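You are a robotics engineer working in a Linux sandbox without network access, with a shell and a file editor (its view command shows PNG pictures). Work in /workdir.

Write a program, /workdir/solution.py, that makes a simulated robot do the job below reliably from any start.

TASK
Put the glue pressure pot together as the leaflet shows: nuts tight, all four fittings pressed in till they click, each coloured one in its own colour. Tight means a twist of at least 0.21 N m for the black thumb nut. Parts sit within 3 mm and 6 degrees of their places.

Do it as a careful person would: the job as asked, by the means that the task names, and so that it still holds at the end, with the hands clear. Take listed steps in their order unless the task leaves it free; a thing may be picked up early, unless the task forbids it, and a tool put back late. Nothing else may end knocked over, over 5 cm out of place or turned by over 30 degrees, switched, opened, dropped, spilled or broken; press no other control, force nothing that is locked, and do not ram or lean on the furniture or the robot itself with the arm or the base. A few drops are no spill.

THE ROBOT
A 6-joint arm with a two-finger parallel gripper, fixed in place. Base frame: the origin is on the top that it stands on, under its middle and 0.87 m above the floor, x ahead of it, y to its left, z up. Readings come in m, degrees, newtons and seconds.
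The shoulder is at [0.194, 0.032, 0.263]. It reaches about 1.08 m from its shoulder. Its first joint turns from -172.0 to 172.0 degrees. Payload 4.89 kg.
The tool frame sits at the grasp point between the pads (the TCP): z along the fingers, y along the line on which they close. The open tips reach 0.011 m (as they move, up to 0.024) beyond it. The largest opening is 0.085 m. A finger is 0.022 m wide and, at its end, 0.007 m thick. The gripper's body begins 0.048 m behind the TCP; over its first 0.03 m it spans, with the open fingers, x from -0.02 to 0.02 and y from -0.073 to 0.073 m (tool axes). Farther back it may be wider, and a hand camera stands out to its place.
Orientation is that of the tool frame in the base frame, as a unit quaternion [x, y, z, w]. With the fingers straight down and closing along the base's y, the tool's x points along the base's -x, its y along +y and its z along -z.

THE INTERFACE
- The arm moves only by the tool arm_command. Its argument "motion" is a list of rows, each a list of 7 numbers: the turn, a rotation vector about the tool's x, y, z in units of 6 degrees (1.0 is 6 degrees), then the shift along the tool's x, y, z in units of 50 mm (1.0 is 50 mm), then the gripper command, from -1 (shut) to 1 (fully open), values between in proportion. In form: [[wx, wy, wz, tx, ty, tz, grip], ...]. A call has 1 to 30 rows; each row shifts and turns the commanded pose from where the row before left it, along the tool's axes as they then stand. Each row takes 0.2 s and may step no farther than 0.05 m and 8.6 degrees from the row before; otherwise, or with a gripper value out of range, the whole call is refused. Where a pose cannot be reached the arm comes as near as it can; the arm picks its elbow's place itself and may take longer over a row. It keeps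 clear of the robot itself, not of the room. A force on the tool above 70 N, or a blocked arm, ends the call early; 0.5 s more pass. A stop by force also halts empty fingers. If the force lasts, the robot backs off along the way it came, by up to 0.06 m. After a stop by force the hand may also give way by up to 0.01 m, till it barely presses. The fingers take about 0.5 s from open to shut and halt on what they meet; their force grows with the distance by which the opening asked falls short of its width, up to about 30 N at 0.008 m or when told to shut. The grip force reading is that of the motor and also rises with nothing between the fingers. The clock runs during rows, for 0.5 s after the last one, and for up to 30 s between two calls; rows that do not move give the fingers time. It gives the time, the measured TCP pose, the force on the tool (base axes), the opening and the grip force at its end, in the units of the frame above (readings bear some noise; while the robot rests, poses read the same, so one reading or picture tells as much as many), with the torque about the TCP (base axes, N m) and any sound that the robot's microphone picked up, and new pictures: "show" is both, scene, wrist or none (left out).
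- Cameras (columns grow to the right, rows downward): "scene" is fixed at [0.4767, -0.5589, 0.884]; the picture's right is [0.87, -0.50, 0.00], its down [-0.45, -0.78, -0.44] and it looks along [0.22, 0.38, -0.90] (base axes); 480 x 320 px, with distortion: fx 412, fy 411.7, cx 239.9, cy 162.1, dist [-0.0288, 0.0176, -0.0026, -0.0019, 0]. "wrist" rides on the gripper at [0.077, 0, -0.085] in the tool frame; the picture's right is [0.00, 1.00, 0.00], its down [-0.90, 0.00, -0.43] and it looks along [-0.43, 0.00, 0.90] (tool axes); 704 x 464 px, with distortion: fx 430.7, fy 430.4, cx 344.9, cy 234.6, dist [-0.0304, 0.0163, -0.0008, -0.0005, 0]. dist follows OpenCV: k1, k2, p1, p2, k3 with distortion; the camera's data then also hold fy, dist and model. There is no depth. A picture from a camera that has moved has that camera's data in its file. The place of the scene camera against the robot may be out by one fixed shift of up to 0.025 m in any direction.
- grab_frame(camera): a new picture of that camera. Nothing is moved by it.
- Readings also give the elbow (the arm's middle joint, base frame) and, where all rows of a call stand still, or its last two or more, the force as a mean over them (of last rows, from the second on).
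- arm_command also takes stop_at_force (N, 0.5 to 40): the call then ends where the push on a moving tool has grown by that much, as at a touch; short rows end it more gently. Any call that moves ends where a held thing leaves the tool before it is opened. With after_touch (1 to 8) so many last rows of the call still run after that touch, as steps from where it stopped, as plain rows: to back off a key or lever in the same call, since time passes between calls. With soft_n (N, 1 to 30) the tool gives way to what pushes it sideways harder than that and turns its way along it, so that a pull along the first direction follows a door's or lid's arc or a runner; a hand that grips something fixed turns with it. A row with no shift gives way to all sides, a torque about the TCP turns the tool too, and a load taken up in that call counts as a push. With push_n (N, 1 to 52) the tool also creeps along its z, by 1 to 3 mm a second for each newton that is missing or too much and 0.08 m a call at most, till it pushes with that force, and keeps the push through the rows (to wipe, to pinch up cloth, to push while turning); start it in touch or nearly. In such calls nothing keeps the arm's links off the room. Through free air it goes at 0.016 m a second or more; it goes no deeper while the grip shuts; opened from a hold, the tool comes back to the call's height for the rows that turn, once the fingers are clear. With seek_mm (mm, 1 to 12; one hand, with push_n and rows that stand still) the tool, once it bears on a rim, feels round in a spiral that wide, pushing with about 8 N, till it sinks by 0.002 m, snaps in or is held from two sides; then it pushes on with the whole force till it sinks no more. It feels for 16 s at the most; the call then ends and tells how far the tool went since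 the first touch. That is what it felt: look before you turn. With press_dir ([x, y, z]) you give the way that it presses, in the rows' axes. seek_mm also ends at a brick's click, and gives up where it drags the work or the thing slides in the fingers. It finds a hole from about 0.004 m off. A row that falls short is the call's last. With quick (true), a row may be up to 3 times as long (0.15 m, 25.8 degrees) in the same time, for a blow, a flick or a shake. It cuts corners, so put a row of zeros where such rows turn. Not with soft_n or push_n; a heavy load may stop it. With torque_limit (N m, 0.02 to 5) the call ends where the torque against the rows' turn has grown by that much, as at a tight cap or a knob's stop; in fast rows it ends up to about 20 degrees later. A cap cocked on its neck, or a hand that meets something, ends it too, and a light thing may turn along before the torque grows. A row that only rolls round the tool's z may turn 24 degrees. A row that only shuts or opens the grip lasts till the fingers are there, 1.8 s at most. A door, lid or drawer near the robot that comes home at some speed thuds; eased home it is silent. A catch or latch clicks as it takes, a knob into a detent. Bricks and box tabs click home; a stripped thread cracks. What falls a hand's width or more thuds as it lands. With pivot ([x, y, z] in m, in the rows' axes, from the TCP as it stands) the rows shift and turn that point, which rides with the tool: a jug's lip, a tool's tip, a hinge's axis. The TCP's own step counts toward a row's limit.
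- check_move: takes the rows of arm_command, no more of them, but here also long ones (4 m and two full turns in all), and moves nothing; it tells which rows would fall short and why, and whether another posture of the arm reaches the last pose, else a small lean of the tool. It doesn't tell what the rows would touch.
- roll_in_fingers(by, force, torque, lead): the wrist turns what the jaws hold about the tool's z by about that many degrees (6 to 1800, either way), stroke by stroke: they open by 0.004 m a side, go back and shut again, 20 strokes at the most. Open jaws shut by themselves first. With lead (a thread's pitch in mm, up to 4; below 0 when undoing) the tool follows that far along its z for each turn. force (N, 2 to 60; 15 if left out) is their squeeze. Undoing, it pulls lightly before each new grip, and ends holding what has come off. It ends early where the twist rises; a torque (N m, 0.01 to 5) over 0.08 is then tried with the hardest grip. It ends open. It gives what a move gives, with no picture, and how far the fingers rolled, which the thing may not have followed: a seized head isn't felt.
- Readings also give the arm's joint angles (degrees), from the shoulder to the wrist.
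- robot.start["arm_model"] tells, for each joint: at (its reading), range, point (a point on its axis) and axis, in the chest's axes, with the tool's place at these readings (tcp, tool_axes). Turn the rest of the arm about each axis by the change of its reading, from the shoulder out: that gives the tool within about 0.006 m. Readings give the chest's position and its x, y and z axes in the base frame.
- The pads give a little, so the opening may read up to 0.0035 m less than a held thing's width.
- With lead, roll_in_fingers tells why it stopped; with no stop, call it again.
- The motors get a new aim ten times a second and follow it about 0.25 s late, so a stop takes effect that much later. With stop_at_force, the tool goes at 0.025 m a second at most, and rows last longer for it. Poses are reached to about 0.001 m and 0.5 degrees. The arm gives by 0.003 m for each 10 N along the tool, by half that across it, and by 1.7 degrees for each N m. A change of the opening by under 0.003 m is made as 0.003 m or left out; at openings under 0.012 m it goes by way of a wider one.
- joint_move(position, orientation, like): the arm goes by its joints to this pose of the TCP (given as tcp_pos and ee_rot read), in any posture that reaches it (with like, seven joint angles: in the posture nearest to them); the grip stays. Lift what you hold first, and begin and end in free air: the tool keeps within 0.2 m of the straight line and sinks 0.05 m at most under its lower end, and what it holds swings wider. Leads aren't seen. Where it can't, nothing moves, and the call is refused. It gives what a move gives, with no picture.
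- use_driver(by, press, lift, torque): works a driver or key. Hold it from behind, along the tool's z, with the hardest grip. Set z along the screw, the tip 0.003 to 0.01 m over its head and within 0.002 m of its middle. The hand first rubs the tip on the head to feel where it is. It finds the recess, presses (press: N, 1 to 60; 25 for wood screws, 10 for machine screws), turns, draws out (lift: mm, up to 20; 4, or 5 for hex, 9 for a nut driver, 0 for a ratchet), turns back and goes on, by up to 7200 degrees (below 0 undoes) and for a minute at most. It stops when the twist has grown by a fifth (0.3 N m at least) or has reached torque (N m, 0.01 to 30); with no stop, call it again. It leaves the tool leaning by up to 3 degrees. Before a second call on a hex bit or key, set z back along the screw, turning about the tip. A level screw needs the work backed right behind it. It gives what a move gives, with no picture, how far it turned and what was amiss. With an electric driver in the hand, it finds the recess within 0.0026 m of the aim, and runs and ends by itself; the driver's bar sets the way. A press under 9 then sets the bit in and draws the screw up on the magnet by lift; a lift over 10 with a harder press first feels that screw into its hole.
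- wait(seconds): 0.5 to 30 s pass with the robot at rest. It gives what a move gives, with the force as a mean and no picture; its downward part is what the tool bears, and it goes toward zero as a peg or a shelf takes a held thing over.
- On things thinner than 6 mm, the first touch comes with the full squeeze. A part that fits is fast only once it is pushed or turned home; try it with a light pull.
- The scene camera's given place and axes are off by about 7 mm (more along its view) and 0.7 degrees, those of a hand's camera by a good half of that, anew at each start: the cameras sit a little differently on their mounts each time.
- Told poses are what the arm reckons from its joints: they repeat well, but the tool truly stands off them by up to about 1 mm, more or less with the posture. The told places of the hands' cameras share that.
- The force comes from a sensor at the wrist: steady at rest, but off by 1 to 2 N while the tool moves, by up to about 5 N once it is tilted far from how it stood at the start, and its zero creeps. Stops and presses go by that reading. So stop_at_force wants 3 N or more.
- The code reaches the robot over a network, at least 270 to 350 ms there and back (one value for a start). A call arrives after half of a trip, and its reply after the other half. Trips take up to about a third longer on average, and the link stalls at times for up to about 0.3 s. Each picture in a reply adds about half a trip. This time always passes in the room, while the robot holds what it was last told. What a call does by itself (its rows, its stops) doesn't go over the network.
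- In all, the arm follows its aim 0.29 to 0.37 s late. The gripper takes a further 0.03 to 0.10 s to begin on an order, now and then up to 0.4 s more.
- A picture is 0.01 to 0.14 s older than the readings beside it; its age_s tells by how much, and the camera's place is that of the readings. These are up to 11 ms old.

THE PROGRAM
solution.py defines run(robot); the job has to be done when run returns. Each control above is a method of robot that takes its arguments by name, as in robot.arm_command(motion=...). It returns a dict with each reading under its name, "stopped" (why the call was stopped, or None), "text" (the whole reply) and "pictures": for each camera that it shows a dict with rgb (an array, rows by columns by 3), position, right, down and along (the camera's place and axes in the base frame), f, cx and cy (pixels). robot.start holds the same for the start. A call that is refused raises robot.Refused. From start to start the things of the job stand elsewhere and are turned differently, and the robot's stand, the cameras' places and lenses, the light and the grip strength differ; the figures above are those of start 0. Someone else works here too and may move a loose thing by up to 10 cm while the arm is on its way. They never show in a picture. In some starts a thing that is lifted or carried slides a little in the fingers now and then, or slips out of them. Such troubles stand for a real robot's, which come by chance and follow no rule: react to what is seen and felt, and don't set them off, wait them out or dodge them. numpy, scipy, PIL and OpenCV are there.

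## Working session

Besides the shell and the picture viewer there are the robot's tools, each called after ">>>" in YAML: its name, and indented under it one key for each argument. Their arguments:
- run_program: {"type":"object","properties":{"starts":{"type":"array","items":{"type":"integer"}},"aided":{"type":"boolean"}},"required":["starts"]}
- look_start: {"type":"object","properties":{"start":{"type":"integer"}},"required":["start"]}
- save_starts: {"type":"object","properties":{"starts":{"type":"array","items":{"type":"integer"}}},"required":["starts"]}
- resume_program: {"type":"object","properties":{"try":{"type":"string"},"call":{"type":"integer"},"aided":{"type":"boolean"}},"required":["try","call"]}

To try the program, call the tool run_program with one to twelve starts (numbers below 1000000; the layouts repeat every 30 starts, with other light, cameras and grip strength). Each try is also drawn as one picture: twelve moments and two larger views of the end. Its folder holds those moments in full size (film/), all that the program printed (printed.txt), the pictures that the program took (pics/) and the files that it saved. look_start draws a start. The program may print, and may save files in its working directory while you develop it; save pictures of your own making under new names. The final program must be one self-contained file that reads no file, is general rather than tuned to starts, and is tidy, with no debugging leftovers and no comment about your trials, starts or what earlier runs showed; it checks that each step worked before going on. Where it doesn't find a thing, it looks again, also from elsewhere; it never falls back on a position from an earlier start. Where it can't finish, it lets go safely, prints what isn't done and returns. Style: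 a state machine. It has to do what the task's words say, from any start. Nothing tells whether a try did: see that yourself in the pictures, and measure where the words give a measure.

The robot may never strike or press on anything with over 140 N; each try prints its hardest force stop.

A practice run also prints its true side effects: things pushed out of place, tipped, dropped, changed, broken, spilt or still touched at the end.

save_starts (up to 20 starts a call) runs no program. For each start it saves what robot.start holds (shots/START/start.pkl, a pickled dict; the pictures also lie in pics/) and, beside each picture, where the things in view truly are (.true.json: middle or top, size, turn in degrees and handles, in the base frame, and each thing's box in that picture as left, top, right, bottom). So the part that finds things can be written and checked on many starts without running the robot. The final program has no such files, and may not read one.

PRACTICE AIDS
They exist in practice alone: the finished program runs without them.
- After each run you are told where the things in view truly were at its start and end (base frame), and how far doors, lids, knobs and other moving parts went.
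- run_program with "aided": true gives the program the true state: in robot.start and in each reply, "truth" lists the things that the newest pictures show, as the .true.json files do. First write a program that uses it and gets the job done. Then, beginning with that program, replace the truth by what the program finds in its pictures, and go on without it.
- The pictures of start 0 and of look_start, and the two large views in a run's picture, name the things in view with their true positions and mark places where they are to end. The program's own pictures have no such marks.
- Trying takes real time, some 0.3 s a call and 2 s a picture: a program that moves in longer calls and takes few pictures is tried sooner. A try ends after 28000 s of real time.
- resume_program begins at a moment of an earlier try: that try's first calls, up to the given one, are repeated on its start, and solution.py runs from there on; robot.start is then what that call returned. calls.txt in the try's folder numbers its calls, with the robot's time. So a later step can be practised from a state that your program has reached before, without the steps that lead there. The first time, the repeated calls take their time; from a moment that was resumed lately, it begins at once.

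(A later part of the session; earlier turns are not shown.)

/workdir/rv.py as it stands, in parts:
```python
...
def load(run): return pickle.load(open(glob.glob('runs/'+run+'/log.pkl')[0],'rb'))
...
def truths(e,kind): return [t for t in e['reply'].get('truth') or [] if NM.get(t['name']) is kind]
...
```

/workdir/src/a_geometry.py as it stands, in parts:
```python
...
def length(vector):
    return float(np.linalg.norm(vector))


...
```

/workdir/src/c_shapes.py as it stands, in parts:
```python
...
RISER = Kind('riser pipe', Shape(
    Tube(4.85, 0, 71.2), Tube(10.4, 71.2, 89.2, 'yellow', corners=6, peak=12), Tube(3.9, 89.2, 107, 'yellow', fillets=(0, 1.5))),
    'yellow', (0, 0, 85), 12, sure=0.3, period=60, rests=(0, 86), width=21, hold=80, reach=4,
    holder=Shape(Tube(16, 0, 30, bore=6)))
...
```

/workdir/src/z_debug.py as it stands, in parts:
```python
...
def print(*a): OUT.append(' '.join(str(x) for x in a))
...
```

```bash
cd /workdir; cat src/g_job.py
```

```text
# ---------------------------------------------------------------- the job

@dataclass(frozen=True)
class Step:
    """A part and its seat on the pot. Lengths are in mm, the level from the pot's foot."""
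    kind: Kind
    level: float
    entry: float
    out: float = 0
    at: float = 0
    drop: float = 0

    @property
    def pose(self):
        return Pose((heading(self.at) * self.out + UP * self.level) * MM)


STEPS = (Step(STRAINER, 14, 6), Step(GASKET, 105, 5, drop=6), Step(LID, 113, 24),
         *(Step(WASHER, 121, 16, STUD_CIRCLE, at) for at in STUDS),
         *(Step(NUT, 136.3, 1, STUD_CIRCLE, at) for at in STUDS),
         Step(RISER, 71.5, 71),
         *(Step(kind, 114.5, 12, PORT_CIRCLE, PORTS[colour])
           for kind, colour in ((REGULATOR, 'blue'), (GAUGE, 'dark'), (VALVE, 'red'))))
FITTINGS = (RISER, REGULATOR, GAUGE, VALVE)
NUT_DOWN = 128.5 * MM
SNUG, TIGHT = 0.08, 0.32
PATIENCE = 10

State = Enum('State', 'SURVEY ORIENT CALIBRATE TAKE_STOCK NEXT_STEP LOCATE SEARCH APPROACH GRASP CARRY AIM SEAT '
                      'THREAD PRESS RELEASE CHECK PRESS_TOP TIGHTEN BACK_OFF GIVE_UP FINISH')


class Job:
    """The state machine. Each state is a method that gives the next one, or raises a Setback."""

    def __init__(self, robot):
        self.robot, self.arm = robot, Arm(robot)
        self.bench = Bench(self.arm.tool.pos[2] - 0.05)
        self.planner = Planner(self.bench, self.arm.kinematics)
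        self.steps, self.tightened, self.setbacks = list(STEPS), False, 0
        self.fallback = State.SURVEY    # where to go on after a setback
        self.views = []                 # of the whole bench
        self.part = None                # that is being worked on
        self.shunned = []               # tool orientations in which it could not be taken
        self.leads = None               # where it might be, once it is lost
        self.stage = 0                  # which of its berths it is bound for
        self.grip = None                # its pose in the tool frame
        self.berth = self.goal = self.view = None

    def run(self):
        state = State.SURVEY
        while state:
            try:
                state = getattr(self, state.name.lower())()
            except (Setback, self.robot.Refused) as trouble:
                print(f'{state.name}: {trouble}')
                self.setbacks += 1
                state = (State.BACK_OFF if self.setbacks <= PATIENCE
                         else State.GIVE_UP if self.setbacks <= PATIENCE + 2 else self.report())

    # ---- helpers

    @property
    def step(self):
        return self.steps[0]

    @property
    def held(self):
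        return self.arm.tool @ self.grip

    @property
    def load(self):
        """Points all over the hand and what it holds."""
        if self.arm.holding:
            return np.r_[hand_points(self.part.kind.loosened), self.grip(self.part.kind.shape.hull)]
        return hand_points(round(max(self.arm.opening, self.arm.width), 3))

    def go(self, tool, look=False):
        return self.arm.travel(tool, self.load, self.bench.tubes(), look)

    def rise(self):
        self.arm.glide(self.arm.tool + UP * headroom(self.arm.tool(self.load), self.bench.tubes()))

    def look(self, target, yaw, distance, lean=0):
        return self.go(self.planner.viewpoint(target, yaw, distance, lean, self.load), look=True)

    def sweep(self, centre, offset=0):
        """Wide views of a place, and then of all round it."""
        self.arm.opening = WIDEST
        outward = self.arm.kinematics.bearing(centre)
        for target in [centre] + [centre + 0.26 * heading(outward + offset + 60 * k) for k in range(6)]:
            try:
                tool = self.planner.viewpoint(target, 0, 0.42, -15, self.load)
            except Setback:
                continue
            yield self.go(tool, look=True)

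    def track(self, view, in_the_way=()):
        """Follow the pot, which gives way a little when it is worked on. Once the lid is on, go by that."""
        parts = self.bench.assembly
        base = next((part for part in parts if part.kind is LID), parts[0])
        shape, others = base.kind.shape, [(part.kind.shape, part.pose) for part in parts if part is not base] + list(in_the_way)
        pose = settle(view, shape, base.pose, 8 * MM, 0, others)[1]
        pose = fit([view], shape, pose, (3, 3, 1, 0.01, 0.01, 3), others)
        if view.support(shape, pose, others).mean() < 0.25:
            found = find(self.look(base.middle, 0, 0.35, -10), base.kind, base.foot, 0.2, count=3)
            if found and found[0][0] > base.kind.sure:
                pose = found[0][1].spun(-round(wrap(found[0][1].yaw - base.pose.yaw) / base.kind.period) * base.kind.period)
                self.bench.pot = (pose @ base.pose.inverse @ self.bench.pot).level
            raise Setback('the pot is not where it was')
        self.bench.pot = (pose @ base.pose.inverse @ self.bench.pot).level

    def berths(self):
        """Where the part may go: to its seat; failing that, to stand on a free spot; failing that, to lie on one."""
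        kind, homes = self.step.kind, self.bench.homes
        entry = kind.holder.height / MM if kind.holder else 0
        return ([Berth(self.bench.pot @ self.step.pose, self.step.entry, self.step.drop, final=True)],
                [Berth(home.pose, entry, 4) for home in homes if home.kind.holder is kind.holder],
                [Berth(home.pose, 0, 4, 90) for home in homes if not home.kind.holder])

    def choose_berth(self):
        """Settle where the held part goes and how it is turned there, as it now lies in the fingers."""
        for self.stage, berths in list(enumerate(self.berths()))[self.stage:]:
            placing = self.planner.placing(self.part.kind, self.grip, berths, self.goal or self.arm.tool, steady=0.3 if self.goal else 0.02)
            if placing:
                self.berth, self.goal = placing[1], placing[2] @ self.grip.inverse
                return
        raise Setback(f'there is no place to bring the {self.part.kind.name} to')

    def hunt(self, place):
        """Parts of the kind wanted that are not accounted for, in wide views that begin at a place."""
        kind, bench, tried = self.step.kind, self.bench, []
        lid = [part for part in bench.assembly if part.kind is LID]
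        top = bench.pot(UP * (121 if lid else 108) * MM)
        for view in itertools.chain(self.sweep(place), self.sweep(bench.pot.pos, 30)):
            others = bench.things()
            found = (find(view, kind, np.r_[place[:2], bench.floor - 3 * MM], 0.6, tilts=kind.rests, others=others, count=10)
                     + find(view, kind, top, 0.08, tilts=kind.rests, others=others, count=5))
            for rating, pose in distinct(kind, found):
                lead = Part(kind, pose)
                known = any(other.kind is kind and length((other.middle - lead.middle)[:2]) < 20 * MM
                            for other in bench.loose + tried)
                if rating > 0.8 * kind.sure and not known and not bench.has_fitted(lead):
                    tried.append(lead)
                    yield lead

    def lose(self, place):
        """Begin a search for the part, which was last known to be at this place."""
        self.bench.loose = [part for part in self.bench.loose if part is not self.part]
        self.leads, self.part, self.shunned = self.hunt(np.r_[place[:2], self.bench.floor]), None, []
        return State.SEARCH

    def in_seat(self, pose):
        """Whether a part at this pose sits where the present step wants it."""
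        miss = self.bench.pot.inverse(pose.pos) - self.step.pose.pos
        return length(miss[:2]) < 2.5 * MM and abs(miss[2]) < 2.5 * MM and pose.tilt < 3

    def enter(self, pose):
        """Count the part as one with the pot."""
        self.part, self.fallback = Part(self.step.kind, self.bench.pot.inverse @ pose.level), State.CHECK
        self.bench.fitted.append(self.part)

    def tick_off(self):
        if self.step.kind in FITTINGS and not self.arm.clicked:
            return State.PRESS_TOP
        self.steps.pop(0)
        return State.NEXT_STEP

    def report(self):
        missing = [f'fit the {step.kind.name}' for step in self.steps] + ['tighten the nuts'] * (not self.tightened)
        print('Not done: ' + ', '.join(missing) + '.' if missing else 'The pressure pot is put together.')

    # ---- getting to know the bench

    def survey(self):
        """Find the pot where the scene camera looks, and take pictures all round it from high up."""
        scene = self.robot.start['pictures']['scene']
        hint = scene['position'] - np.array(scene['along']) * (scene['position'][2] + 0.05) / scene['along'][2]
        for view in self.sweep(hint):
            found = find(view, POT, hint, 0.35, spread=0.15, count=3)
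            if found and found[0][0] > POT.sure:
                self.bench.pot = found[0][1]
                self.bench.floor = self.bench.pot.pos[2] + LEAFLET_HEIGHT + 0.02
                self.views = list(self.sweep(self.bench.pot.pos))
                return State.ORIENT
        raise Setback('the pot is nowhere to be seen')

    def orient(self):
        """Tell the pot's front by its label, and the leaflet by the same tint of paper."""
        label = np.array([heading(LABEL + angle) * 54.6 + UP * z for angle in range(-30, 31, 5) for z in (40, 45, 50)]) * MM
        watcher = self.robot.start['pictures']['scene']['position']
        for pot in sorted((self.bench.pot.spun(angle) for angle in (0, 120, 240)), key=lambda pot: length(pot(label[19]) - watcher)):
            view = self.look(pot(UP * 0.07), pot.yaw + LABEL + 180 - self.arm.kinematics.bearing(pot.pos), 0.44, 5)
            pot = fit([view], POT.shape, settle(view, POT.shape, pot, 0.03, 0.03)[1], (5, 5, 10, 1, 1, 5))
            v, u, _ = view.pixels(pot(label))
            if view.rate(POT.shape, pot)[0] > POT.sure and view.colours[COLOURS.index('teal')][v, u].mean() < 0.4:
                self.bench.pot = pot.level
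                self.bench.floor = pot.pos[2] + 15 * MM
                self.views.append(view)
                self.bench.map_leaflet(self.views, np.median(view.tint[v, u], axis=0))
                return State.CALIBRATE
        raise Setback('the label of the pot is nowhere to be seen')

    def calibrate(self):
        """Learn how the camera truly sits on the hand, from views all round the lid."""
        def sight(view, place, reach):
            return max(find(view, LID, place, reach, spread=0.03, count=3), default=(0, None), key=lambda entry: entry[0])

        rating, lid = max((sight(view, self.bench.pot.pos, 0.6) for view in self.views), key=lambda entry: entry[0])
        if rating < LID.sure:
            raise Setback('the lid is nowhere to be seen')
        views, poses = [], []
        for yaw, distance, lean in ((-130, 0.2, 0), (-50, 0.24, 10), (-10, 0.19, -20), (40, 0.2, 0), (130, 0.2, -10)):
            views.append(self.look(lid(LID.shape.middle), yaw, distance, lean))
            rating, pose = sight(views[-1], lid.pos, 0.15)
            if rating < LID.sure:
                raise Setback('the lid is not where it was')
            poses.append(fit(views[-1:], LID.shape, pose, (5, 5, 10, 0.01, 0.01, 5)))
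        change = np.r_[np.concatenate([np.c_[np.eye(3), -view.told.rot] for view in views]), 0.05 * np.eye(6)[3:]]
        rough = np.linalg.lstsq(change, np.r_[np.concatenate([pose.pos for pose in poses]), 0, 0, 0], rcond=None)[0]
        mount, lid = calibrate(views, LID.shape, Pose(rough[:3], poses[2].rot), Pose(rough[3:]), (5, 4, 3, 3, 2, 2, 1.5, 1.5, 1.5))
        if min(view.support(LID.shape, lid).mean() for view in views) < 0.4:
            raise Setback('the views of the lid do not agree')
        self.arm.mount, self.bench.floor = mount, lid.pos[2]
        for view in self.views:
            view.camera = view.told @ mount
        self.fallback = State.TAKE_STOCK
        return State.TAKE_STOCK

    def take_stock(self):
        """Measure the pot, and list the loose parts. If any is missing, look round once more."""
        bench = self.bench
        views = [self.look(bench.pot(UP * 0.1), yaw, 0.24, -10) for yaw in (50, -50)]
        pot = settle(views[0], POT.shape, bench.pot, 0.03, 0.03)[1]
        rating, pot = triangulate(views, POT, pot)
        if rating < POT.sure:
            raise Setback('the pot does not show clearly')
        bench.pot, wanted = pot, Counter(step.kind for step in STEPS)
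        missing = [kind for kind in wanted if bench.take_stock(self.views, kind, wanted[kind]) < wanted[kind]]
        if missing:
            self.views += self.sweep(pot.pos, 30)
            for kind in missing:
                bench.take_stock(self.views, kind, wanted[kind])
        for part in bench.loose:
            if not part.kind.holder:
                part.pose.pos[2] = bench.floor
        bench.homes, self.views = list(bench.loose), []
        return State.NEXT_STEP

    # ---- fitting a part

    def next_step(self):
        """Go on with the leaflet's next step."""
        self.setbacks, self.shunned, self.leads, self.part, self.arm.clicked = 0, [], None, None, False
        if not self.steps:
            return State.FINISH
        if self.step.kind in FITTINGS and not self.tightened:
            self.fallback = State.TIGHTEN
            return State.TIGHTEN
        self.fallback = State.LOCATE
        known = [part for part in self.bench.loose if part.kind is self.step.kind]
        self.part = min(known, key=lambda part: length(part.middle - self.bench.pot.pos), default=None)
        return State.LOCATE

    def locate(self):
        """Measure the part from two sides."""
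        if not self.part:
            return self.lose(self.arm.tool.pos)
        lead, kind = self.part, self.part.kind
        self.arm.opening = max(kind.spread, 50 * MM)
        views = [self.look(lead.middle, yaw, 0.26 if kind.shape.radius > 0.03 else 0.19, -5) for yaw in (-45, 45)]
        others = self.bench.around(lead.middle, but=lead)
        tilts = (0,) if lead in self.bench.homes else kind.rests
        found = [triangulate(views, kind, pose, others) for view in views
                 for _, pose in find(view, kind, lead.foot, 0.03, tilts=tilts, others=others, count=3)[:2]]
        rating, pose = max(found, key=lambda entry: entry[0], default=(0, None))
        if rating < kind.sure or self.bench.has_fitted(Part(kind, pose)):
            if self.leads is None:
                return self.lose(lead.middle)
            self.bench.loose = [part for part in self.bench.loose if part is not lead]
            return State.SEARCH
        if kind is GAUGE and pose.tilt < 8:
            pose = pose.spun(needle_yaw(views[1], pose) - pose.yaw)
        self.bench.loose = [part for part in self.bench.loose if part is not lead]
        self.leads, self.part = None, self.bench.note(kind, pose)
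        if self.in_seat(pose):
            self.bench.loose.remove(self.part)
            self.enter(pose)
            return self.tick_off()
        return State.APPROACH

    def search(self):
        """Follow up the next thing that looks like the lost part."""
        lead = next(self.leads, None)
        if not lead:
            print(f'The {self.step.kind.name} is nowhere to be seen.')
            return State.GIVE_UP
        self.part = self.bench.note(lead.kind, lead.pose)
        return State.LOCATE

    def approach(self):
        """Choose a grasp, go just above it, and see that the part is still there."""
        part, shape = self.part, self.part.kind.shape
        for self.stage, berths in enumerate(self.berths()[:3 if part.pose.tilt > 100 else 2]):
            tool = self.planner.grasp(part, berths, self.shunned)
            if tool:
                break
        else:
            raise Setback(f'there is no way to take the {part.kind.name}')
        self.arm.opening = part.kind.spread
        lift = part.pose(shape.hull)[:, 2].max() + 12 * MM - tool(hand_points(part.kind.spread))[:, 2].min()
        view, others = self.go(tool + UP * lift, look=True), self.bench.around(part.middle, but=part)
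        pose = fit([view], shape, part.pose, (2, 2, 0.3, 0.01, 0.01, 2), others)
        if view.support(shape, pose, others).mean() < 0.25:
            raise Setback(f'the {part.kind.name} is not where it was')
        self.goal, part.pose = tool + (pose.pos - part.pose.pos), pose
        return State.GRASP

    def grasp(self):
        arm, kind = self.arm, self.part.kind
        arm.feel(self.goal, 6, 5 * MM)
        if arm.tool.pos[2] - self.goal.pos[2] > 3 * MM:
            self.shunned.append(self.goal.rot)
            raise Setback(f'something is in the way of the {kind.name}')
        arm.grip(0)
        if abs(arm.width - kind.width * MM) > 4.5 * MM:
            self.shunned.append(self.goal.rot)
            raise Setback(f'the fingers did not close on the {kind.name}')
        self.grip = arm.tool.inverse @ self.part.pose
        self.grip.pos[1] = (self.goal.inverse @ self.part.pose).pos[1]
        self.bench.loose.remove(self.part)
        arm.holding, arm.clicked = kind.width * MM, False
        if arm.feel(arm.tool + UP * 8 * MM, 15, 2 * MM):
            arm.let_go(kind.spread)
            self.bench.loose.append(self.part)
            raise Setback(f'the {kind.name} is stuck')
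        self.goal = None
        return State.CARRY

    def carry(self):
        self.choose_berth()
        self.view = self.go(self.goal + UP * (self.berth.entry + 20) * MM, look=True)
        return State.AIM

    def aim(self):
        """See the part in the fingers and its seat in one picture, and line them up."""
        arm, kind = self.arm, self.part.kind
        for _ in range(5):
            support, pose = in_hand(self.view, kind, self.held)
            if support < 0.28 and self.berth.final:
                print(f'The {kind.name} sits badly in the fingers.')
                self.stage, self.goal = 1, None
                return State.CARRY
            if support >= 0.28:
                self.grip = arm.tool.inverse @ pose
            if self.berth.final:
                self.track(self.view, [(kind.shape, pose)])
            self.choose_berth()
            above = self.goal + UP * (self.berth.entry + 5) * MM
            off = length(above(self.grip.pos) - self.held.pos), length(turn_of(above.rot @ arm.tool.rot.T)) / DEG
            if off[0] < 1.5 * MM and off[1] < 1.5:
                break
            self.view = arm.glide(above, look=True) if off[0] < 30 * MM and off[1] < 14 else self.go(above, look=True)
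        return State.SEAT

    def seat(self):
        """Lower the part till it bears, and feel for the way in if it has caught on the rim."""
        arm, berth, kind = self.arm, self.berth, self.part.kind

        def caught():
            return (arm.tool.pos[2] - self.goal.pos[2]) / MM > max(3.3, min(berth.entry / 3, 5), berth.drop)

        arm.feel(self.goal + UP * (-5 if berth.final else -15) * MM, 4)
        if berth.entry and caught():
            arm.seek(-UP)
            arm.feel(arm.tool + UP * (self.goal.pos[2] - 5 * MM - arm.tool.pos[2]), 5)
            if caught():
                raise Setback(f'the {kind.name} does not go in')
        if not berth.final:
            return State.RELEASE
        return State.THREAD if kind is NUT else State.PRESS if kind in FITTINGS else State.RELEASE

    def thread(self):
        """Start the nut on its stud, and try it with a light pull."""
        arm = self.arm
        arm.screw(240, self.held)
        start = arm.tool
        arm.feel(start + UP * 5 * MM, 4, MM)
        if arm.tool.pos[2] - start.pos[2] > 2.5 * MM:
            self.goal = None
            raise Setback('the nut did not take the thread')
        return State.RELEASE

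    def press(self):
        self.arm.feel(self.arm.tool + UP * -13 * MM, 32, MM)
        return State.RELEASE

    def release(self):
        kind, pose = self.part.kind, self.goal @ self.grip
        self.arm.let_go(kind.loosened)
        if self.berth.final:
            self.enter(pose)
        else:
            self.part, self.shunned = self.bench.note(kind, pose), []
            self.setbacks += 1
        self.rise()
        return self.fallback

    def check(self):
        """See that the part sits in its place."""
        bench, kind = self.bench, self.part.kind
        self.arm.opening = WIDEST
        view = self.look(bench.pot((self.part.pose.pos + UP * 0.11) / 2), 0, 0.24, -18)
        self.track(view)
        bench.fitted.remove(self.part)
        others = bench.around(bench.pot.pos)
        pose = fit([view], kind.shape, bench.pot @ self.part.pose, (2, 2, 1, 1, 1, 2), others)
        self.checked = pose, view.support(kind.shape, pose, others).mean()
        if self.in_seat(pose) and view.support(kind.shape, pose, others).mean() > 0.25:
            self.enter(pose)
            return self.tick_off()
        self.fallback, self.part = State.LOCATE, bench.note(kind, pose)
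        raise Setback(f'the {kind.name} does not seem to be in its place')

    def press_top(self):
        """Press a fitting that has not clicked home with the tips of the shut fingers."""
        arm, bench = self.arm, self.bench
        top = (bench.pot @ self.part.pose)(UP * self.part.kind.shape.height)
        tools = [Pose(top + UP * tip(0), hand(arm.kinematics.bearing(top) + yaw)) for yaw in range(-90, 90, 15)]
        tool = max(tools, key=lambda tool: clearance((tool + UP * 12 * MM)(hand_points(0.0)), bench.tubes()))
        arm.grip(0)
        self.go(tool + UP * 12 * MM)
        arm.feel(tool + UP * -20 * MM, 40, 1.5 * MM)
        self.rise()
        if not arm.clicked:
            raise Setback(f'the {self.part.kind.name} has not clicked')
        return State.CHECK

    def tighten(self):
        """Run all nuts down, then go round tightening them till none turns any farther."""
        nuts = [part for part in self.bench.fitted if part.kind is NUT]
        for nut in nuts:
            self.drive(nut, SNUG)
        for _ in range(5):
            if max([self.drive(nut, TIGHT) for nut in nuts]) < 20:
                self.tightened = True
                return State.NEXT_STEP
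        raise Setback('the nuts do not stay tight')

    def drive(self, nut, torque):
        """Turn a nut till it takes the torque; gives the degrees that this took."""
        arm, bench, total = self.arm, self.bench, 0.0

        def over():
            place = bench.pot(nut.pose.pos + UP * (NUT.hold - NUT.reach) * MM)
            return Pose(place + UP * tip(NUT.width * MM), hand(arm.kinematics.bearing(place)))

        arm.opening = NUT.spread
        self.track(self.go(over() + UP * 30 * MM, look=True))
        arm.feel(over(), 6, 5 * MM)
        if arm.tool.pos[2] - over().pos[2] > 3 * MM:
            raise Setback('something is in the way of a nut')
        for _ in range(5):
            rolled, tight = arm.roll(900, torque)
            total += rolled
            nut.pose.pos[2] = max(NUT_DOWN, nut.pose.pos[2] - rolled / 360 * THREAD * MM)
            if tight:
                self.rise()
                return total
        raise Setback('a nut turns without getting tight')

    # ---- trouble, and the end

    def back_off(self):
        """Get clear after a setback, and take the step up again."""
        arm = self.arm
        if arm.holding:
            self.rise()
            return State.CARRY
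        if arm.opening < 10 * MM and self.part:
            arm.let_go(self.part.kind.spread)
        self.rise()
        if self.fallback is State.LOCATE and self.part not in self.bench.loose:
            return self.lose(arm.tool.pos)
        return self.fallback

    def give_up(self):
        """Set down what is in the fingers, and get clear."""
        arm = self.arm
        if arm.holding:
            self.stage, self.goal = 1, None
            self.choose_berth()
            self.go(self.goal + UP * (self.berth.entry + 15) * MM)
            arm.feel(self.goal + UP * -15 * MM, 4)
            arm.let_go(self.part.kind.loosened)
        return State.FINISH

    def finish(self):
        self.rise()
        self.arm.glide(self.arm.tool + UP * 0.08)
        return self.report()


def run(robot):
    Job(robot).run()
```

```bash
cd /workdir; ls runs/017_start0; for s in 0 5; do echo == $s; grep -n "riser\|pipe" runs/017_start$s/out.txt | head -24 | cut -c1-220; done; echo; tail -45 runs/017_start1/out.txt | cut -c1-200; cat rv.py
```

```text
calls.txt
film
film.png
log.pkl
out.txt
pics
printed.txt
solution.py
== 0
14:      riser pipe err [218.  -27.5   3.1] tilt 0/0 yaw -25
114:tighten   pipe     #181 t1166 c2.0 s0.78 s0.69 s0.80 s0.78 s0.77 s0.81 s0.78 s0.76 s0.82 
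115:locate    pipe     #183 t1176 c0.7 r0.19 
116:search    pipe     #184 t1181 c2.1  [ 1.192 -0.344 -0.112] err [293.8 -92.3 -62.3] tilt 84/24 yaw -27
117:locate    pipe     #186 t1193 c1.4 r0.36 r0.27 r0.29 r0.34 [ 1.185 -0.358 -0.119] err [ 287.  -105.5  -68.5] tilt 86/24 yaw 3
118:approach  pipe     #186 t1193 c0.0  
119:APPROACH: there is no way to take the riser pipe
120:back_off  pipe     #187 t1195 c0.0  
121:locate    pipe     #189 t1206 c1.3 r0.35 r0.25 r0.33 r0.31 [ 1.188 -0.36  -0.121] err [ 289.6 -108.3  -71.2] tilt 87/24 yaw 9
122:approach  pipe     #189 t1206 c0.0  
123:APPROACH: there is no way to take the riser pipe
124:back_off  pipe     #190 t1208 c0.0  
125:locate    pipe     #192 t1217 c1.2 r0.31 r0.35 r0.37 r0.42 [ 1.193 -0.353 -0.112] err [ 295.4 -101.2  -62.5] tilt 86/24 yaw 18
126:approach  pipe     #192 t1217 c0.0  
127:APPROACH: there is no way to take the riser pipe
128:back_off  pipe     #193 t1219 c0.0  
129:locate    pipe     #195 t1227 c1.3 r0.47 r0.44 r0.41 r0.45 [ 1.201 -0.351 -0.111] err [302.6 -99.3 -61.3] tilt 86/24 yaw 16
130:approach  pipe     #195 t1227 c0.0  
131:APPROACH: there is no way to take the riser pipe
132:back_off  pipe     #196 t1229 c0.0  
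133:locate    pipe     #196 t1229 c0.2  
135:back_off  pipe     #197 t1231 c0.0  
136:locate    pipe     #197 t1231 c0.2  
138:back_off  pipe     #198 t1232 c0.0  
== 5
14:      riser pipe err [225.  -25.5 -15.6] tilt 0/0 yaw 17
120:tighten   pipe     #185 t1179 c1.9 s0.77 s0.76 s0.81 s0.77 s0.79 s0.82 s0.77 s0.79 s0.81 
121:locate    pipe     #187 t1189 c0.7 r0.25 
122:search    pipe     #188 t1193 c2.0  [ 1.126 -0.307 -0.073] err [313.9 -96.5  48.5] tilt 0/86 yaw -9
123:locate    pipe     #190 t1205 c1.2 r0.44 r0.29 r0.31 r0.24 [ 1.196 -0.353 -0.114] err [ 384.1 -141.5    7. ] tilt 84/86 yaw 14
124:approach  pipe     #190 t1205 c0.0  
125:APPROACH: there is no way to take the riser pipe
126:back_off  pipe     #191 t1208 c0.0  
127:locate    pipe     #191 t1208 c0.2  
129:back_off  pipe     #192 t1209 c0.0  
130:locate    pipe     #192 t1209 c0.2  
132:back_off  pipe     #193 t1211 c0.0  
133:locate    pipe     #193 t1211 c0.2  
135:back_off  pipe     #194 t1212 c0.0  
136:locate    pipe     #194 t1212 c0.2  
138:back_off  pipe     #195 t1214 c0.0  
139:locate    pipe     #195 t1214 c0.2  
141:back_off  pipe     #196 t1216 c0.0  
142:locate    pipe     #196 t1216 c0.2  
144:back_off  pipe     #197 t1217 c0.0  
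145:locate    pipe     #197 t1217 c0.2  
147:back_off  pipe     #198 t1219 c0.0  
148:locate    pipe     #198 t1219 c0.3  
150:back_off  pipe     #199 t1221 c0.0  

back_off  gauge    #235 t1369 c0.0  
check     gauge    #236 t1374 c0.2 s0.84 s0.94 s0.94 support 0.94 miss [ 0.4 -0.2 -0.1] err [ 0.1  0.1 -0.2] tilt 0/0 yaw -4
locate    valve    #238 t1384 c0.5 r0.72 r0.72 [ 0.917 -0.531 -0.095] err [-0.6  0.5 -0.3] tilt 0/0 yaw 1
approach  valve    #239 t1389 c0.3 s0.75 [ 0.917 -0.532 -0.095] err [-0.9  0.3 -0.3] tilt 0/0 yaw 1 stage 0 yaw -14 lean 28
grasp     valve    #242 t1395 c0.0  w 18.1 grip 36
carry     valve    #243 t1401 c0.1  
aim       valve    #244 t1404 c2.2 h0.70 s0.67 h0.37 s0.77 held err [-0.9 -0.1  0.3] tilt 0/0 yaw 2 | pot err [ 0.8 -0.7 -1.3] tilt 0/0 yaw 1 | yaw 0 lean 28
seat      valve    #245 t1408 c0.0  at [0.1 0.3 1.2] F [-2.7, 1.6, 0.2]
       heard: snap None [-10.7, 7.3, 25.5]
press     valve    #246 t1411 c0.0  at [-0.1  0.1 -0.1] F [-10.7, 7.3, 25.5]
release   valve    #248 t1416 c0.0  
RELEASE: the arm did not get where it was going
back_off  valve    #249 t1417 c0.0  
check     valve    #251 t1425 c1.1 s0.20 
CHECK: the pot is not where it was
back_off  valve    #252 t1427 c0.0  
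check     valve    #254 t1434 c1.1 s0.21 
CHECK: the pot is not where it was
back_off  valve    #255 t1437 c0.0  
check     valve    #257 t1444 c1.1 s0.23 
CHECK: the pot is not where it was
back_off  valve    #258 t1446 c0.0  
check     valve    #260 t1454 c1.0 s0.22 
CHECK: the pot is not where it was
back_off  valve    #261 t1456 c0.0  
check     valve    #263 t1463 c1.0 s0.20 
CHECK: the pot is not where it was
back_off  valve    #264 t1466 c0.0  
check     valve    #266 t1473 c1.0 s0.18 
CHECK: the pot is not where it was
back_off  valve    #267 t1475 c0.0  
check     valve    #269 t1482 c1.1 s0.21 
CHECK: the pot is not where it was
back_off  valve    #270 t1485 c0.0  
check     valve    #272 t1492 c1.1 s0.25 
CHECK: the pot is not where it was
back_off  valve    #273 t1494 c0.0  
check     valve    #275 t1502 c1.1 s0.18 
CHECK: the pot is not where it was
back_off  valve    #276 t1504 c0.0  
check     valve    #278 t1511 c1.1 s0.20 
CHECK: the pot is not where it was
give_up   valve    #278 t1511 c0.0  
Not done: fit the red valve.
finish    valve    #280 t1516 c0.0  
# helpers for new-style logs
import sys,glob,pickle,time,numpy as np,cv2,data
exec(compile(''.join(open(f).read() for f in sorted(glob.glob('src/[a-g]_*.py'))),'job','exec'),globals())
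np.set_printoptions(suppress=True,linewidth=200)
NM={'pressure pot':POT,'glue strainer':STRAINER,'lid gasket':GASKET,'pressure pot lid':LID,'thick washer':WASHER,'black thumb nut':NUT,'blue air regulator':REGULATOR,'black pressure gauge':GAUGE,'red safety valve':VALVE,'brass riser pipe':RISER}
def load(run): return pickle.load(open(glob.glob('runs/'+run+'/log.pkl')[0],'rb'))
def toolof(r): return Pose(r['tcp_pos'],Rotation.from_quat(r['ee_rot']).as_matrix())
def mk(e,mount=Pose()):
    r=e['reply']; return View(data.pic(e),mount,toolof(r),r['gripper_width'])
def tpose(t):
    k=NM[t['name']]; p=np.array(t['centre'],float); p[2]-=k.shape.height/2
    return Pose(p+heading(t['yaw']-90)*{POT:.0095,LID:.012}.get(k,0),about_z(t['yaw']))
def truths(e,kind): return [t for t in e['reply'].get('truth') or [] if NM.get(t['name']) is kind]
def mount_of(run,L):
    import os
    f='tmp/m_%s.pkl'%run
    if os.path.exists(f): return Pose(*pickle.load(open(f,'rb')))
    txt=open('runs/%s/out.txt'%run).read()
    import re
    m=re.search(r'MOUNT (.*)',txt)
    x=np.array(eval(m.group(1))); return Pose(x[:3],turn(x[3:]))
def gam(im,g=0.75): return (255*(im/255.)**g).astype('uint8')
def overlay(v,items,sc=2,half=None,others=()):
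    im=cv2.resize(gam(v.rgb),None,fx=sc,fy=sc,interpolation=cv2.INTER_CUBIC)
    for sh,p in items:
        P,_=v.outline(sh,p,others); ok=v.pixels(P)[2]; uv=(v.project(P[ok])[0]+0.5)*sc-0.5
        for q in uv: cv2.circle(im,(int(round(q[0])),int(round(q[1]))),1,(0,255,0),-1)
    if half:
        c=((v.project(items[0][1](items[0][0].middle))[0]+0.5)*sc); h=int(half*sc)
        im=cv2.getRectSubPix(im,(2*h,2*h),(float(c[0]),float(c[1])))
    return im
if __name__=='__main__':
    # rv.py run cols scale idx...
    L=load(sys.argv[1]); ids=sys.argv[4:]
    ims=[]
    for i in ids:
        e=L[int(i.rstrip('s'))]; im=gam(data.pic(e,'scene' if i.endswith('s') else 'wrist')['rgb']); ims.append(cv2.resize(im,(704,464)))
    data.mont(ims,int(sys.argv[2]),labels=['%s %s'%(i,L[int(i.rstrip('s'))]['tag']) for i in ids],scale=float(sys.argv[3]))
```

```bash
cd /workdir; for s in 0 5 7 1; do echo == $s; head -20 runs/017_start$s/out.txt | cut -c1-200; done; grep -c RELEASE runs/017_start*/out.txt; grep -h "^[A-Z]" runs/017_start*/out.txt | sort | uniq -c
```

```text
== 0
survey    strainer #8 t42 c9.1  err [-13.3  -9.3  -9.1] tilt 0/0 yaw -0 leaflet 0
orient    strainer #9 t48 c0.5  err [-1.1  1.1 -7.1] tilt 0/0 yaw -0 leaflet 537
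calibrate strainer #15 t110 c39.1 s0.80 s0.80 s0.80 s0.78 s0.77 floor -122.4 MOUNT [-0.00043, -0.00222, -0.00494, -0.00952, -0.00527, 0.01406]
take_stock strainer #17 t126 c19.7  err [-0.3 -0.3 -1.4] tilt 0/0 yaw -1 leaflet 537
      strainer err [-0.4 -2.7 -0.4] tilt 0/0 yaw 45
      gasket err [-1.4 -4.9 -0.4] tilt 0/0 yaw 45
      lid err [ 1.  -1.4 -0.4] tilt 0/0 yaw -1
      washer err [ 0.4 -1.7 -0.4] tilt 0/0 yaw 45
      washer err [ 0.9 -2.5 -0.4] tilt 0/0 yaw 45
      washer err [ 1.8 -3.4 -0.4] tilt 0/0 yaw 45
      thumb nut err [ 1.1 -0.4 -0.9] tilt 0/0 yaw -0
      thumb nut err [-0.3 -0.1 -0.9] tilt 0/0 yaw -1
      thumb nut err [-1.1 -1.4 -0.9] tilt 0/0 yaw -0
      riser pipe err [218.  -27.5   3.1] tilt 0/0 yaw -25
      blue regulator err [-2.2 -2.5  1.2] tilt 0/0 yaw 3
      black gauge err [-2.7 -3.2 -0.4] tilt 0/0 yaw 45
      red valve err [-2.7 -3.2 -0.8] tilt 0/0 yaw 0
locate    strainer #19 t155 c0.6 r0.78 r0.78 [ 0.854 -0.348 -0.084] err [0.4 0.1 0.2] tilt 0/0 yaw 45
approach  strainer #20 t160 c0.2 s0.69 [ 0.855 -0.348 -0.084] err [0.5 0.4 0.1] tilt 0/0 yaw 45 stage 0 yaw -23 lean 0
grasp     strainer #23 t166 c0.0  w 33.1 grip 29
== 5
survey    strainer #8 t43 c9.2  err [-13.9  -9.6  -5.8] tilt 0/0 yaw -0 leaflet 0
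orient    strainer #9 t48 c0.5  err [ 1.5  1.  -3.8] tilt 0/0 yaw -0 leaflet 416
calibrate strainer #15 t108 c37.4 s0.80 s0.80 s0.80 s0.78 s0.80 floor -121.7 MOUNT [0.00112, 0.00179, -0.00275, 0.00163, -0.002, 0.01019]
take_stock strainer #17 t124 c22.0  err [ 0.5  0.4 -0.8] tilt 0/0 yaw -1 leaflet 416
      strainer err [-0.4 -0.8  0.3] tilt 0/0 yaw 45
      gasket err [ 0.6 -1.   0.3] tilt 0/0 yaw 45
      lid err [0.9 0.1 0.3] tilt 0/0 yaw -1
      washer err [ 0.7 -0.2  0.3] tilt 0/0 yaw 45
      washer err [ 0.8 -0.1  0.3] tilt 0/0 yaw 45
      washer err [ 0.7 -0.9  0.3] tilt 0/0 yaw 45
      thumb nut err [ 2.   1.7 -0.2] tilt 0/0 yaw 0
      thumb nut err [ 0.8  1.1 -0.2] tilt 0/0 yaw -1
      thumb nut err [ 1.   0.7 -0.2] tilt 0/0 yaw 2
      riser pipe err [225.  -25.5 -15.6] tilt 0/0 yaw 17
      blue regulator err [-0.9  0.3 -0.9] tilt 0/0 yaw 1
      black gauge err [-1.7 -0.3 -0.4] tilt 0/0 yaw 45
      red valve err [-1.6 -1.8 -1.5] tilt 0/0 yaw -0
locate    strainer #19 t156 c0.5 r0.67 r0.67 [ 0.854 -0.347 -0.083] err [0.3 0.6 0.8] tilt 0/0 yaw 45
approach  strainer #20 t160 c0.2 s0.69 [ 0.854 -0.347 -0.083] err [0.2 0.5 0.7] tilt 0/0 yaw 45 stage 0 yaw -22 lean 0
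grasp     strainer #23 t167 c0.0  w 33.3 grip 38
== 7
survey    strainer #8 t44 c9.7  err [-10.9  -7.1  -7. ] tilt 0/0 yaw 0 leaflet 0
orient    strainer #9 t49 c0.5  err [ 4.5  3.3 -4.3] tilt 0/0 yaw 0 leaflet 366
calibrate strainer #15 t107 c35.6 s0.82 s0.83 s0.79 s0.77 s0.77 floor -121.6 MOUNT [0.00164, -0.00416, -0.00572, -0.00394, -0.00671, 0.01109]
take_stock strainer #17 t123 c19.3  err [ 1.  -0.5  0.1] tilt 0/0 yaw -0 leaflet 366
      strainer err [-0.7 -4.1  0.4] tilt 0/0 yaw 45
      gasket err [-0.2 -4.3  0.4] tilt 0/0 yaw 45
      lid err [ 3.4 -1.4  0.4] tilt 0/0 yaw -0
      washer err [ 0.8 -3.2  0.4] tilt 0/0 yaw 43
      washer err [ 1.7 -2.8  0.4] tilt 0/0 yaw 43
      washer err [ 2.7 -3.4  0.4] tilt 0/0 yaw 43
      thumb nut err [ 2.5 -0.5 -0.1] tilt 0/0 yaw 1
      thumb nut err [ 2.7  0.5 -0.1] tilt 0/0 yaw -5
      thumb nut err [ 2.5 -2.3 -0.1] tilt 0/0 yaw 1
      riser pipe err [216.  -26.7  -9.1] tilt 0/0 yaw 19
      blue regulator err [-0.4 -3.  -1.2] tilt 0/0 yaw 1
      black gauge err [-0.9 -4.  -1.4] tilt 0/0 yaw 45
      red valve err [-3.  -3.3 -0.2] tilt 0/0 yaw 6
locate    strainer #19 t152 c0.5 r0.72 r0.01 r0.72 [ 0.854 -0.348 -0.083] err [ 0.5 -0.3  1.4] tilt 0/0 yaw 45
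approach  strainer #20 t157 c0.2 s0.69 [ 0.854 -0.348 -0.083] err [ 0.5 -0.3  1.4] tilt 0/0 yaw 45 stage 0 yaw -22 lean 0
grasp     strainer #23 t163 c0.0  w 33.1 grip 31
== 1
survey    strainer #8 t43 c9.1  err [-18.2  -1.8  -1.2] tilt 0/0 yaw -1 leaflet 0
orient    strainer #9 t47 c0.5  err [-5.6  0.3 -3.7] tilt 0/0 yaw -1 leaflet 409
calibrate strainer #15 t108 c38.7 s0.78 s0.80 s0.78 s0.78 s0.79 floor -122.3 MOUNT [-0.00532, 0.00046, 0.00126, -0.00927, 0.00566, -0.00909]
take_stock strainer #17 t125 c21.6  err [-0.5  1.1 -1.4] tilt 0/0 yaw -0 leaflet 409
      strainer err [ 1.2  2.8 -0.3] tilt 0/0 yaw 45
      gasket err [ 1.5  2.7 -0.3] tilt 0/0 yaw 45
      lid err [-1.3  1.4 -0.3] tilt 0/0 yaw 0
      washer err [-1.4  1.5 -0.3] tilt 0/0 yaw 43
      washer err [-2.   2.3 -0.3] tilt 0/0 yaw 43
      washer err [-1.7  1.7 -0.3] tilt 0/0 yaw 43
      thumb nut err [-1.2  0.4 -0.8] tilt 0/0 yaw -1
      thumb nut err [-4.1 -0.6 -0.8] tilt 0/0 yaw 1
      thumb nut err [-2.8  0.9 -0.8] tilt 0/0 yaw 1
      riser pipe err [0.5 3.1 0. ] tilt 0/0 yaw -5
      blue regulator err [-0.3  2.6  1.1] tilt 0/0 yaw -2
      black gauge err [0.1 3.2 1. ] tilt 0/0 yaw 45
      red valve err [ 1.5  2.7 -1. ] tilt 0/0 yaw -5
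locate    strainer #19 t156 c0.5 r0.69 r0.69 [ 0.854 -0.348 -0.085] err [-0.2  0.2 -0.7] tilt 0/0 yaw 45
approach  strainer #20 t160 c0.2 s0.69 [ 0.854 -0.348 -0.085] err [ 0.1  0.3 -0.6] tilt 0/0 yaw 45 stage 0 yaw -23 lean 0
grasp     strainer #23 t167 c0.0  w 33.3 grip 36
runs/017_start0/out.txt:0
runs/017_start1/out.txt:4
runs/017_start5/out.txt:0
runs/017_start7/out.txt:0
      7 APPROACH: there is no way to take the riser pipe
     10 CHECK: the pot is not where it was
      1 GRASP: the fingers did not close on the washer
     26 LOCATE: there is no free place to look from
      1 Not done: fit the red valve.
      3 Not done: fit the riser pipe, fit the blue regulator, fit the black gauge, fit the red valve.
      4 RELEASE: the arm did not get where it was going
```

```bash
cd /workdir; export OMP_NUM_THREADS=1 OPENBLAS_NUM_THREADS=1; python - <<'E'
from rv import *
for s in (0,5,7):
    L=load('017_start%d'%s); last=None
    for i,e in enumerate(L):
        for t in truths(e,RISER):
            c=np.array(t['centre'])
            if last is None or length(c-last)>0.002: print(s,i,e['tag'],e['name'],c,t['tilt'])
            last=c
E
python rv.py 017_start0 3 0.7 1 2 3 4 5 6 7 8 9
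```

```text
0 0  None [ 0.914 -0.288 -0.068] 0
0 36 carry gasket [ 0.898 -0.252 -0.05 ] 24
5 0  None [ 0.914 -0.288 -0.068] 0
5 36 carry gasket [ 0.812 -0.211 -0.121] 86
7 0  None [ 0.914 -0.288 -0.068] 0
7 36 carry gasket [ 0.903 -0.265 -0.068] 0
```

View /workdir/tmp/o.png

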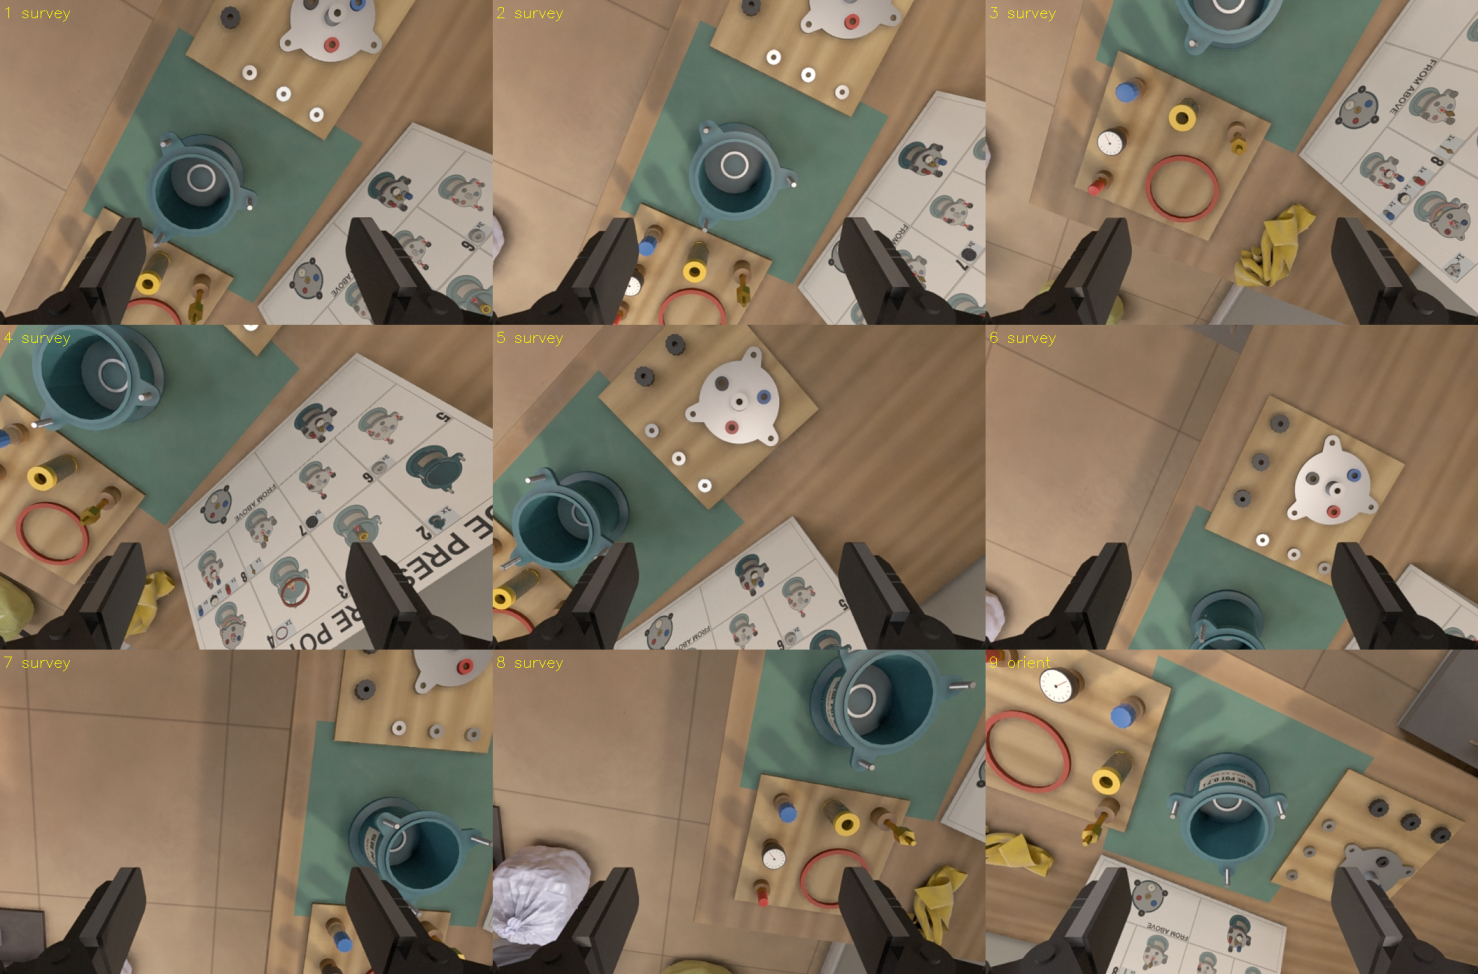

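```bash
cd /workdir; export OMP_NUM_THREADS=1 OPENBLAS_NUM_THREADS=1; python - <<'E'
import json,glob
for s in range(40):
    fs=glob.glob('shots/%d/pics/*scene*.true.json'%s)
    T=json.load(open(fs[0]))
    T=T if isinstance(T,list) else T.get('things',T)
    d={t['name']:t for t in T}
    print(s,[ (d[n]['centre'][:2],d[n]['yaw']) for n in ('pressure pot','brass riser pipe','pressure pot lid') if n in d], [n for n in d if n not in ('pressure pot','glue strainer','lid gasket','pressure pot lid','thick washer','black thumb nut','blue air regulator','black pressure gauge','red safety valve','brass riser pipe')])
E
```

```text
0 [([0.73, -0.227], -21.0), ([0.914, -0.288], -45.0), ([0.544, 0.029], -45.0)] []
1 [([0.73, -0.197], -30.0), ([0.914, -0.288], -45.0), ([0.55, 0.028], -43.0)] ['lid board']
2 [([0.77, -0.239], -48.0), ([0.914, -0.288], -45.0), ([0.539, 0.026], -42.0)] ['lid board']
3 [([0.701, -0.216], -37.0), ([0.914, -0.288], -45.0), ([0.544, 0.029], -45.0)] ['lid board']
4 [([0.712, -0.202], -34.0), ([0.909, -0.284], -40.0), ([0.544, 0.029], -45.0)] []
5 [([0.732, -0.19], -28.0), ([0.914, -0.288], -45.0), ([0.548, 0.026], -45.0)] ['lid board']
6 [([0.778, -0.232], -49.0), ([0.914, -0.288], -45.0), ([0.539, 0.034], -41.0)] ['lid board']
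7 [([0.706, -0.189], -41.0), ([0.914, -0.288], -45.0), ([0.538, 0.028], -43.0)] ['lid board']
8 [([0.697, -0.24], -28.0), ([0.916, -0.273], -42.0), ([0.543, 0.034], -45.0)] []
9 [([0.735, -0.231], -38.0), ([0.914, -0.288], -45.0), ([0.544, 0.028], -45.0)] ['lid board']
10 [([0.744, -0.258], -37.0), ([0.914, -0.288], -45.0), ([0.544, 0.035], -45.0)] ['pressure pot leaflet', 'lid board']
11 [([0.693, -0.233], -22.0), ([0.916, -0.28], -43.0), ([0.53, 0.026], -41.0)] ['lid board']
12 [([0.749, -0.207], -34.0), ([0.914, -0.288], -45.0), ([0.539, 0.031], -39.0)] ['lid board']
13 [([0.721, -0.252], -48.0), ([0.914, -0.288], -45.0), ([0.545, 0.027], -42.0)] []
14 [([0.758, -0.217], -64.0), ([0.914, -0.288], -45.0), ([0.544, 0.029], -45.0)] []
15 [([0.705, -0.227], -55.0), ([0.908, -0.287], -40.0), ([0.541, 0.035], -45.0)] []
16 [([0.724, -0.218], -41.0), ([0.893, -0.313], -45.0), ([0.544, 0.029], -45.0)] []
17 [([0.73, -0.27], -39.0), ([0.914, -0.288], -45.0), ([0.544, 0.029], -45.0)] ['lid board']
18 [([0.724, -0.247], -24.0), ([0.912, -0.294], -46.0), ([0.544, 0.029], -45.0)] ['lid board']
19 [([0.744, -0.222], -22.0), ([0.914, -0.288], -45.0), ([0.532, 0.028], -40.0)] []
20 [([0.708, -0.225], -14.0), ([0.914, -0.288], -45.0), ([0.544, 0.028], -45.0)] ['lid board']
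21 [([0.732, -0.198], -62.0), ([0.914, -0.288], -45.0), ([0.544, 0.029], -45.0)] ['lid board']
22 [([0.711, -0.207], -58.0), ([0.911, -0.286], -44.0), ([0.544, 0.028], -45.0)] []
23 [([0.747, -0.218], -34.0), ([0.905, -0.291], -43.0), ([0.544, 0.029], -45.0)] ['lid board']
24 [([0.738, -0.239], -26.0), ([0.914, -0.288], -45.0), ([0.549, 0.027], -44.0)] ['lid board', 'pressure pot leaflet']
25 [([0.733, -0.186], -42.0), ([0.892, -0.308], -41.0), ([0.544, 0.028], -45.0)] []
26 [([0.774, -0.219], -49.0), ([0.914, -0.288], -45.0), ([0.544, 0.029], -45.0)] []
27 [([0.718, -0.259], -50.0), ([0.914, -0.288], -45.0), ([0.544, 0.029], -45.0)] ['lid board', 'pressure pot leaflet']
28 [([0.758, -0.249], -44.0), ([0.91, -0.299], -45.0), ([0.543, 0.028], -44.0)] ['lid board']
29 [([0.731, -0.215], -30.0), ([0.887, -0.306], -38.0), ([0.544, 0.028], -45.0)] ['lid board', 'pressure pot leaflet']
30 [([0.73, -0.227], -21.0), ([0.914, -0.288], -45.0), ([0.544, 0.028], -45.0)] ['lid board']
31 [([0.73, -0.196], -30.0), ([0.914, -0.288], -45.0), ([0.55, 0.028], -43.0)] []
32 [([0.77, -0.239], -48.0), ([0.914, -0.288], -45.0), ([0.539, 0.026], -42.0)] ['lid board']
33 [([0.701, -0.216], -37.0), ([0.914, -0.288], -45.0), ([0.544, 0.029], -45.0)] ['lid board']
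34 [([0.712, -0.202], -34.0), ([0.909, -0.285], -40.0), ([0.544, 0.028], -45.0)] []
35 [([0.732, -0.19], -28.0), ([0.914, -0.288], -45.0), ([0.548, 0.026], -45.0)] ['lid board']
36 [([0.778, -0.232], -49.0), ([0.914, -0.288], -45.0), ([0.539, 0.034], -41.0)] ['lid board']
37 [([0.706, -0.189], -40.0), ([0.914, -0.288], -45.0), ([0.538, 0.028], -43.0)] ['lid board']
38 [([0.697, -0.24], -28.0), ([0.916, -0.273], -42.0), ([0.543, 0.034], -45.0)] []
39 [([0.735, -0.231], -38.0), ([0.914, -0.288], -45.0), ([0.544, 0.029], -45.0)] []
```

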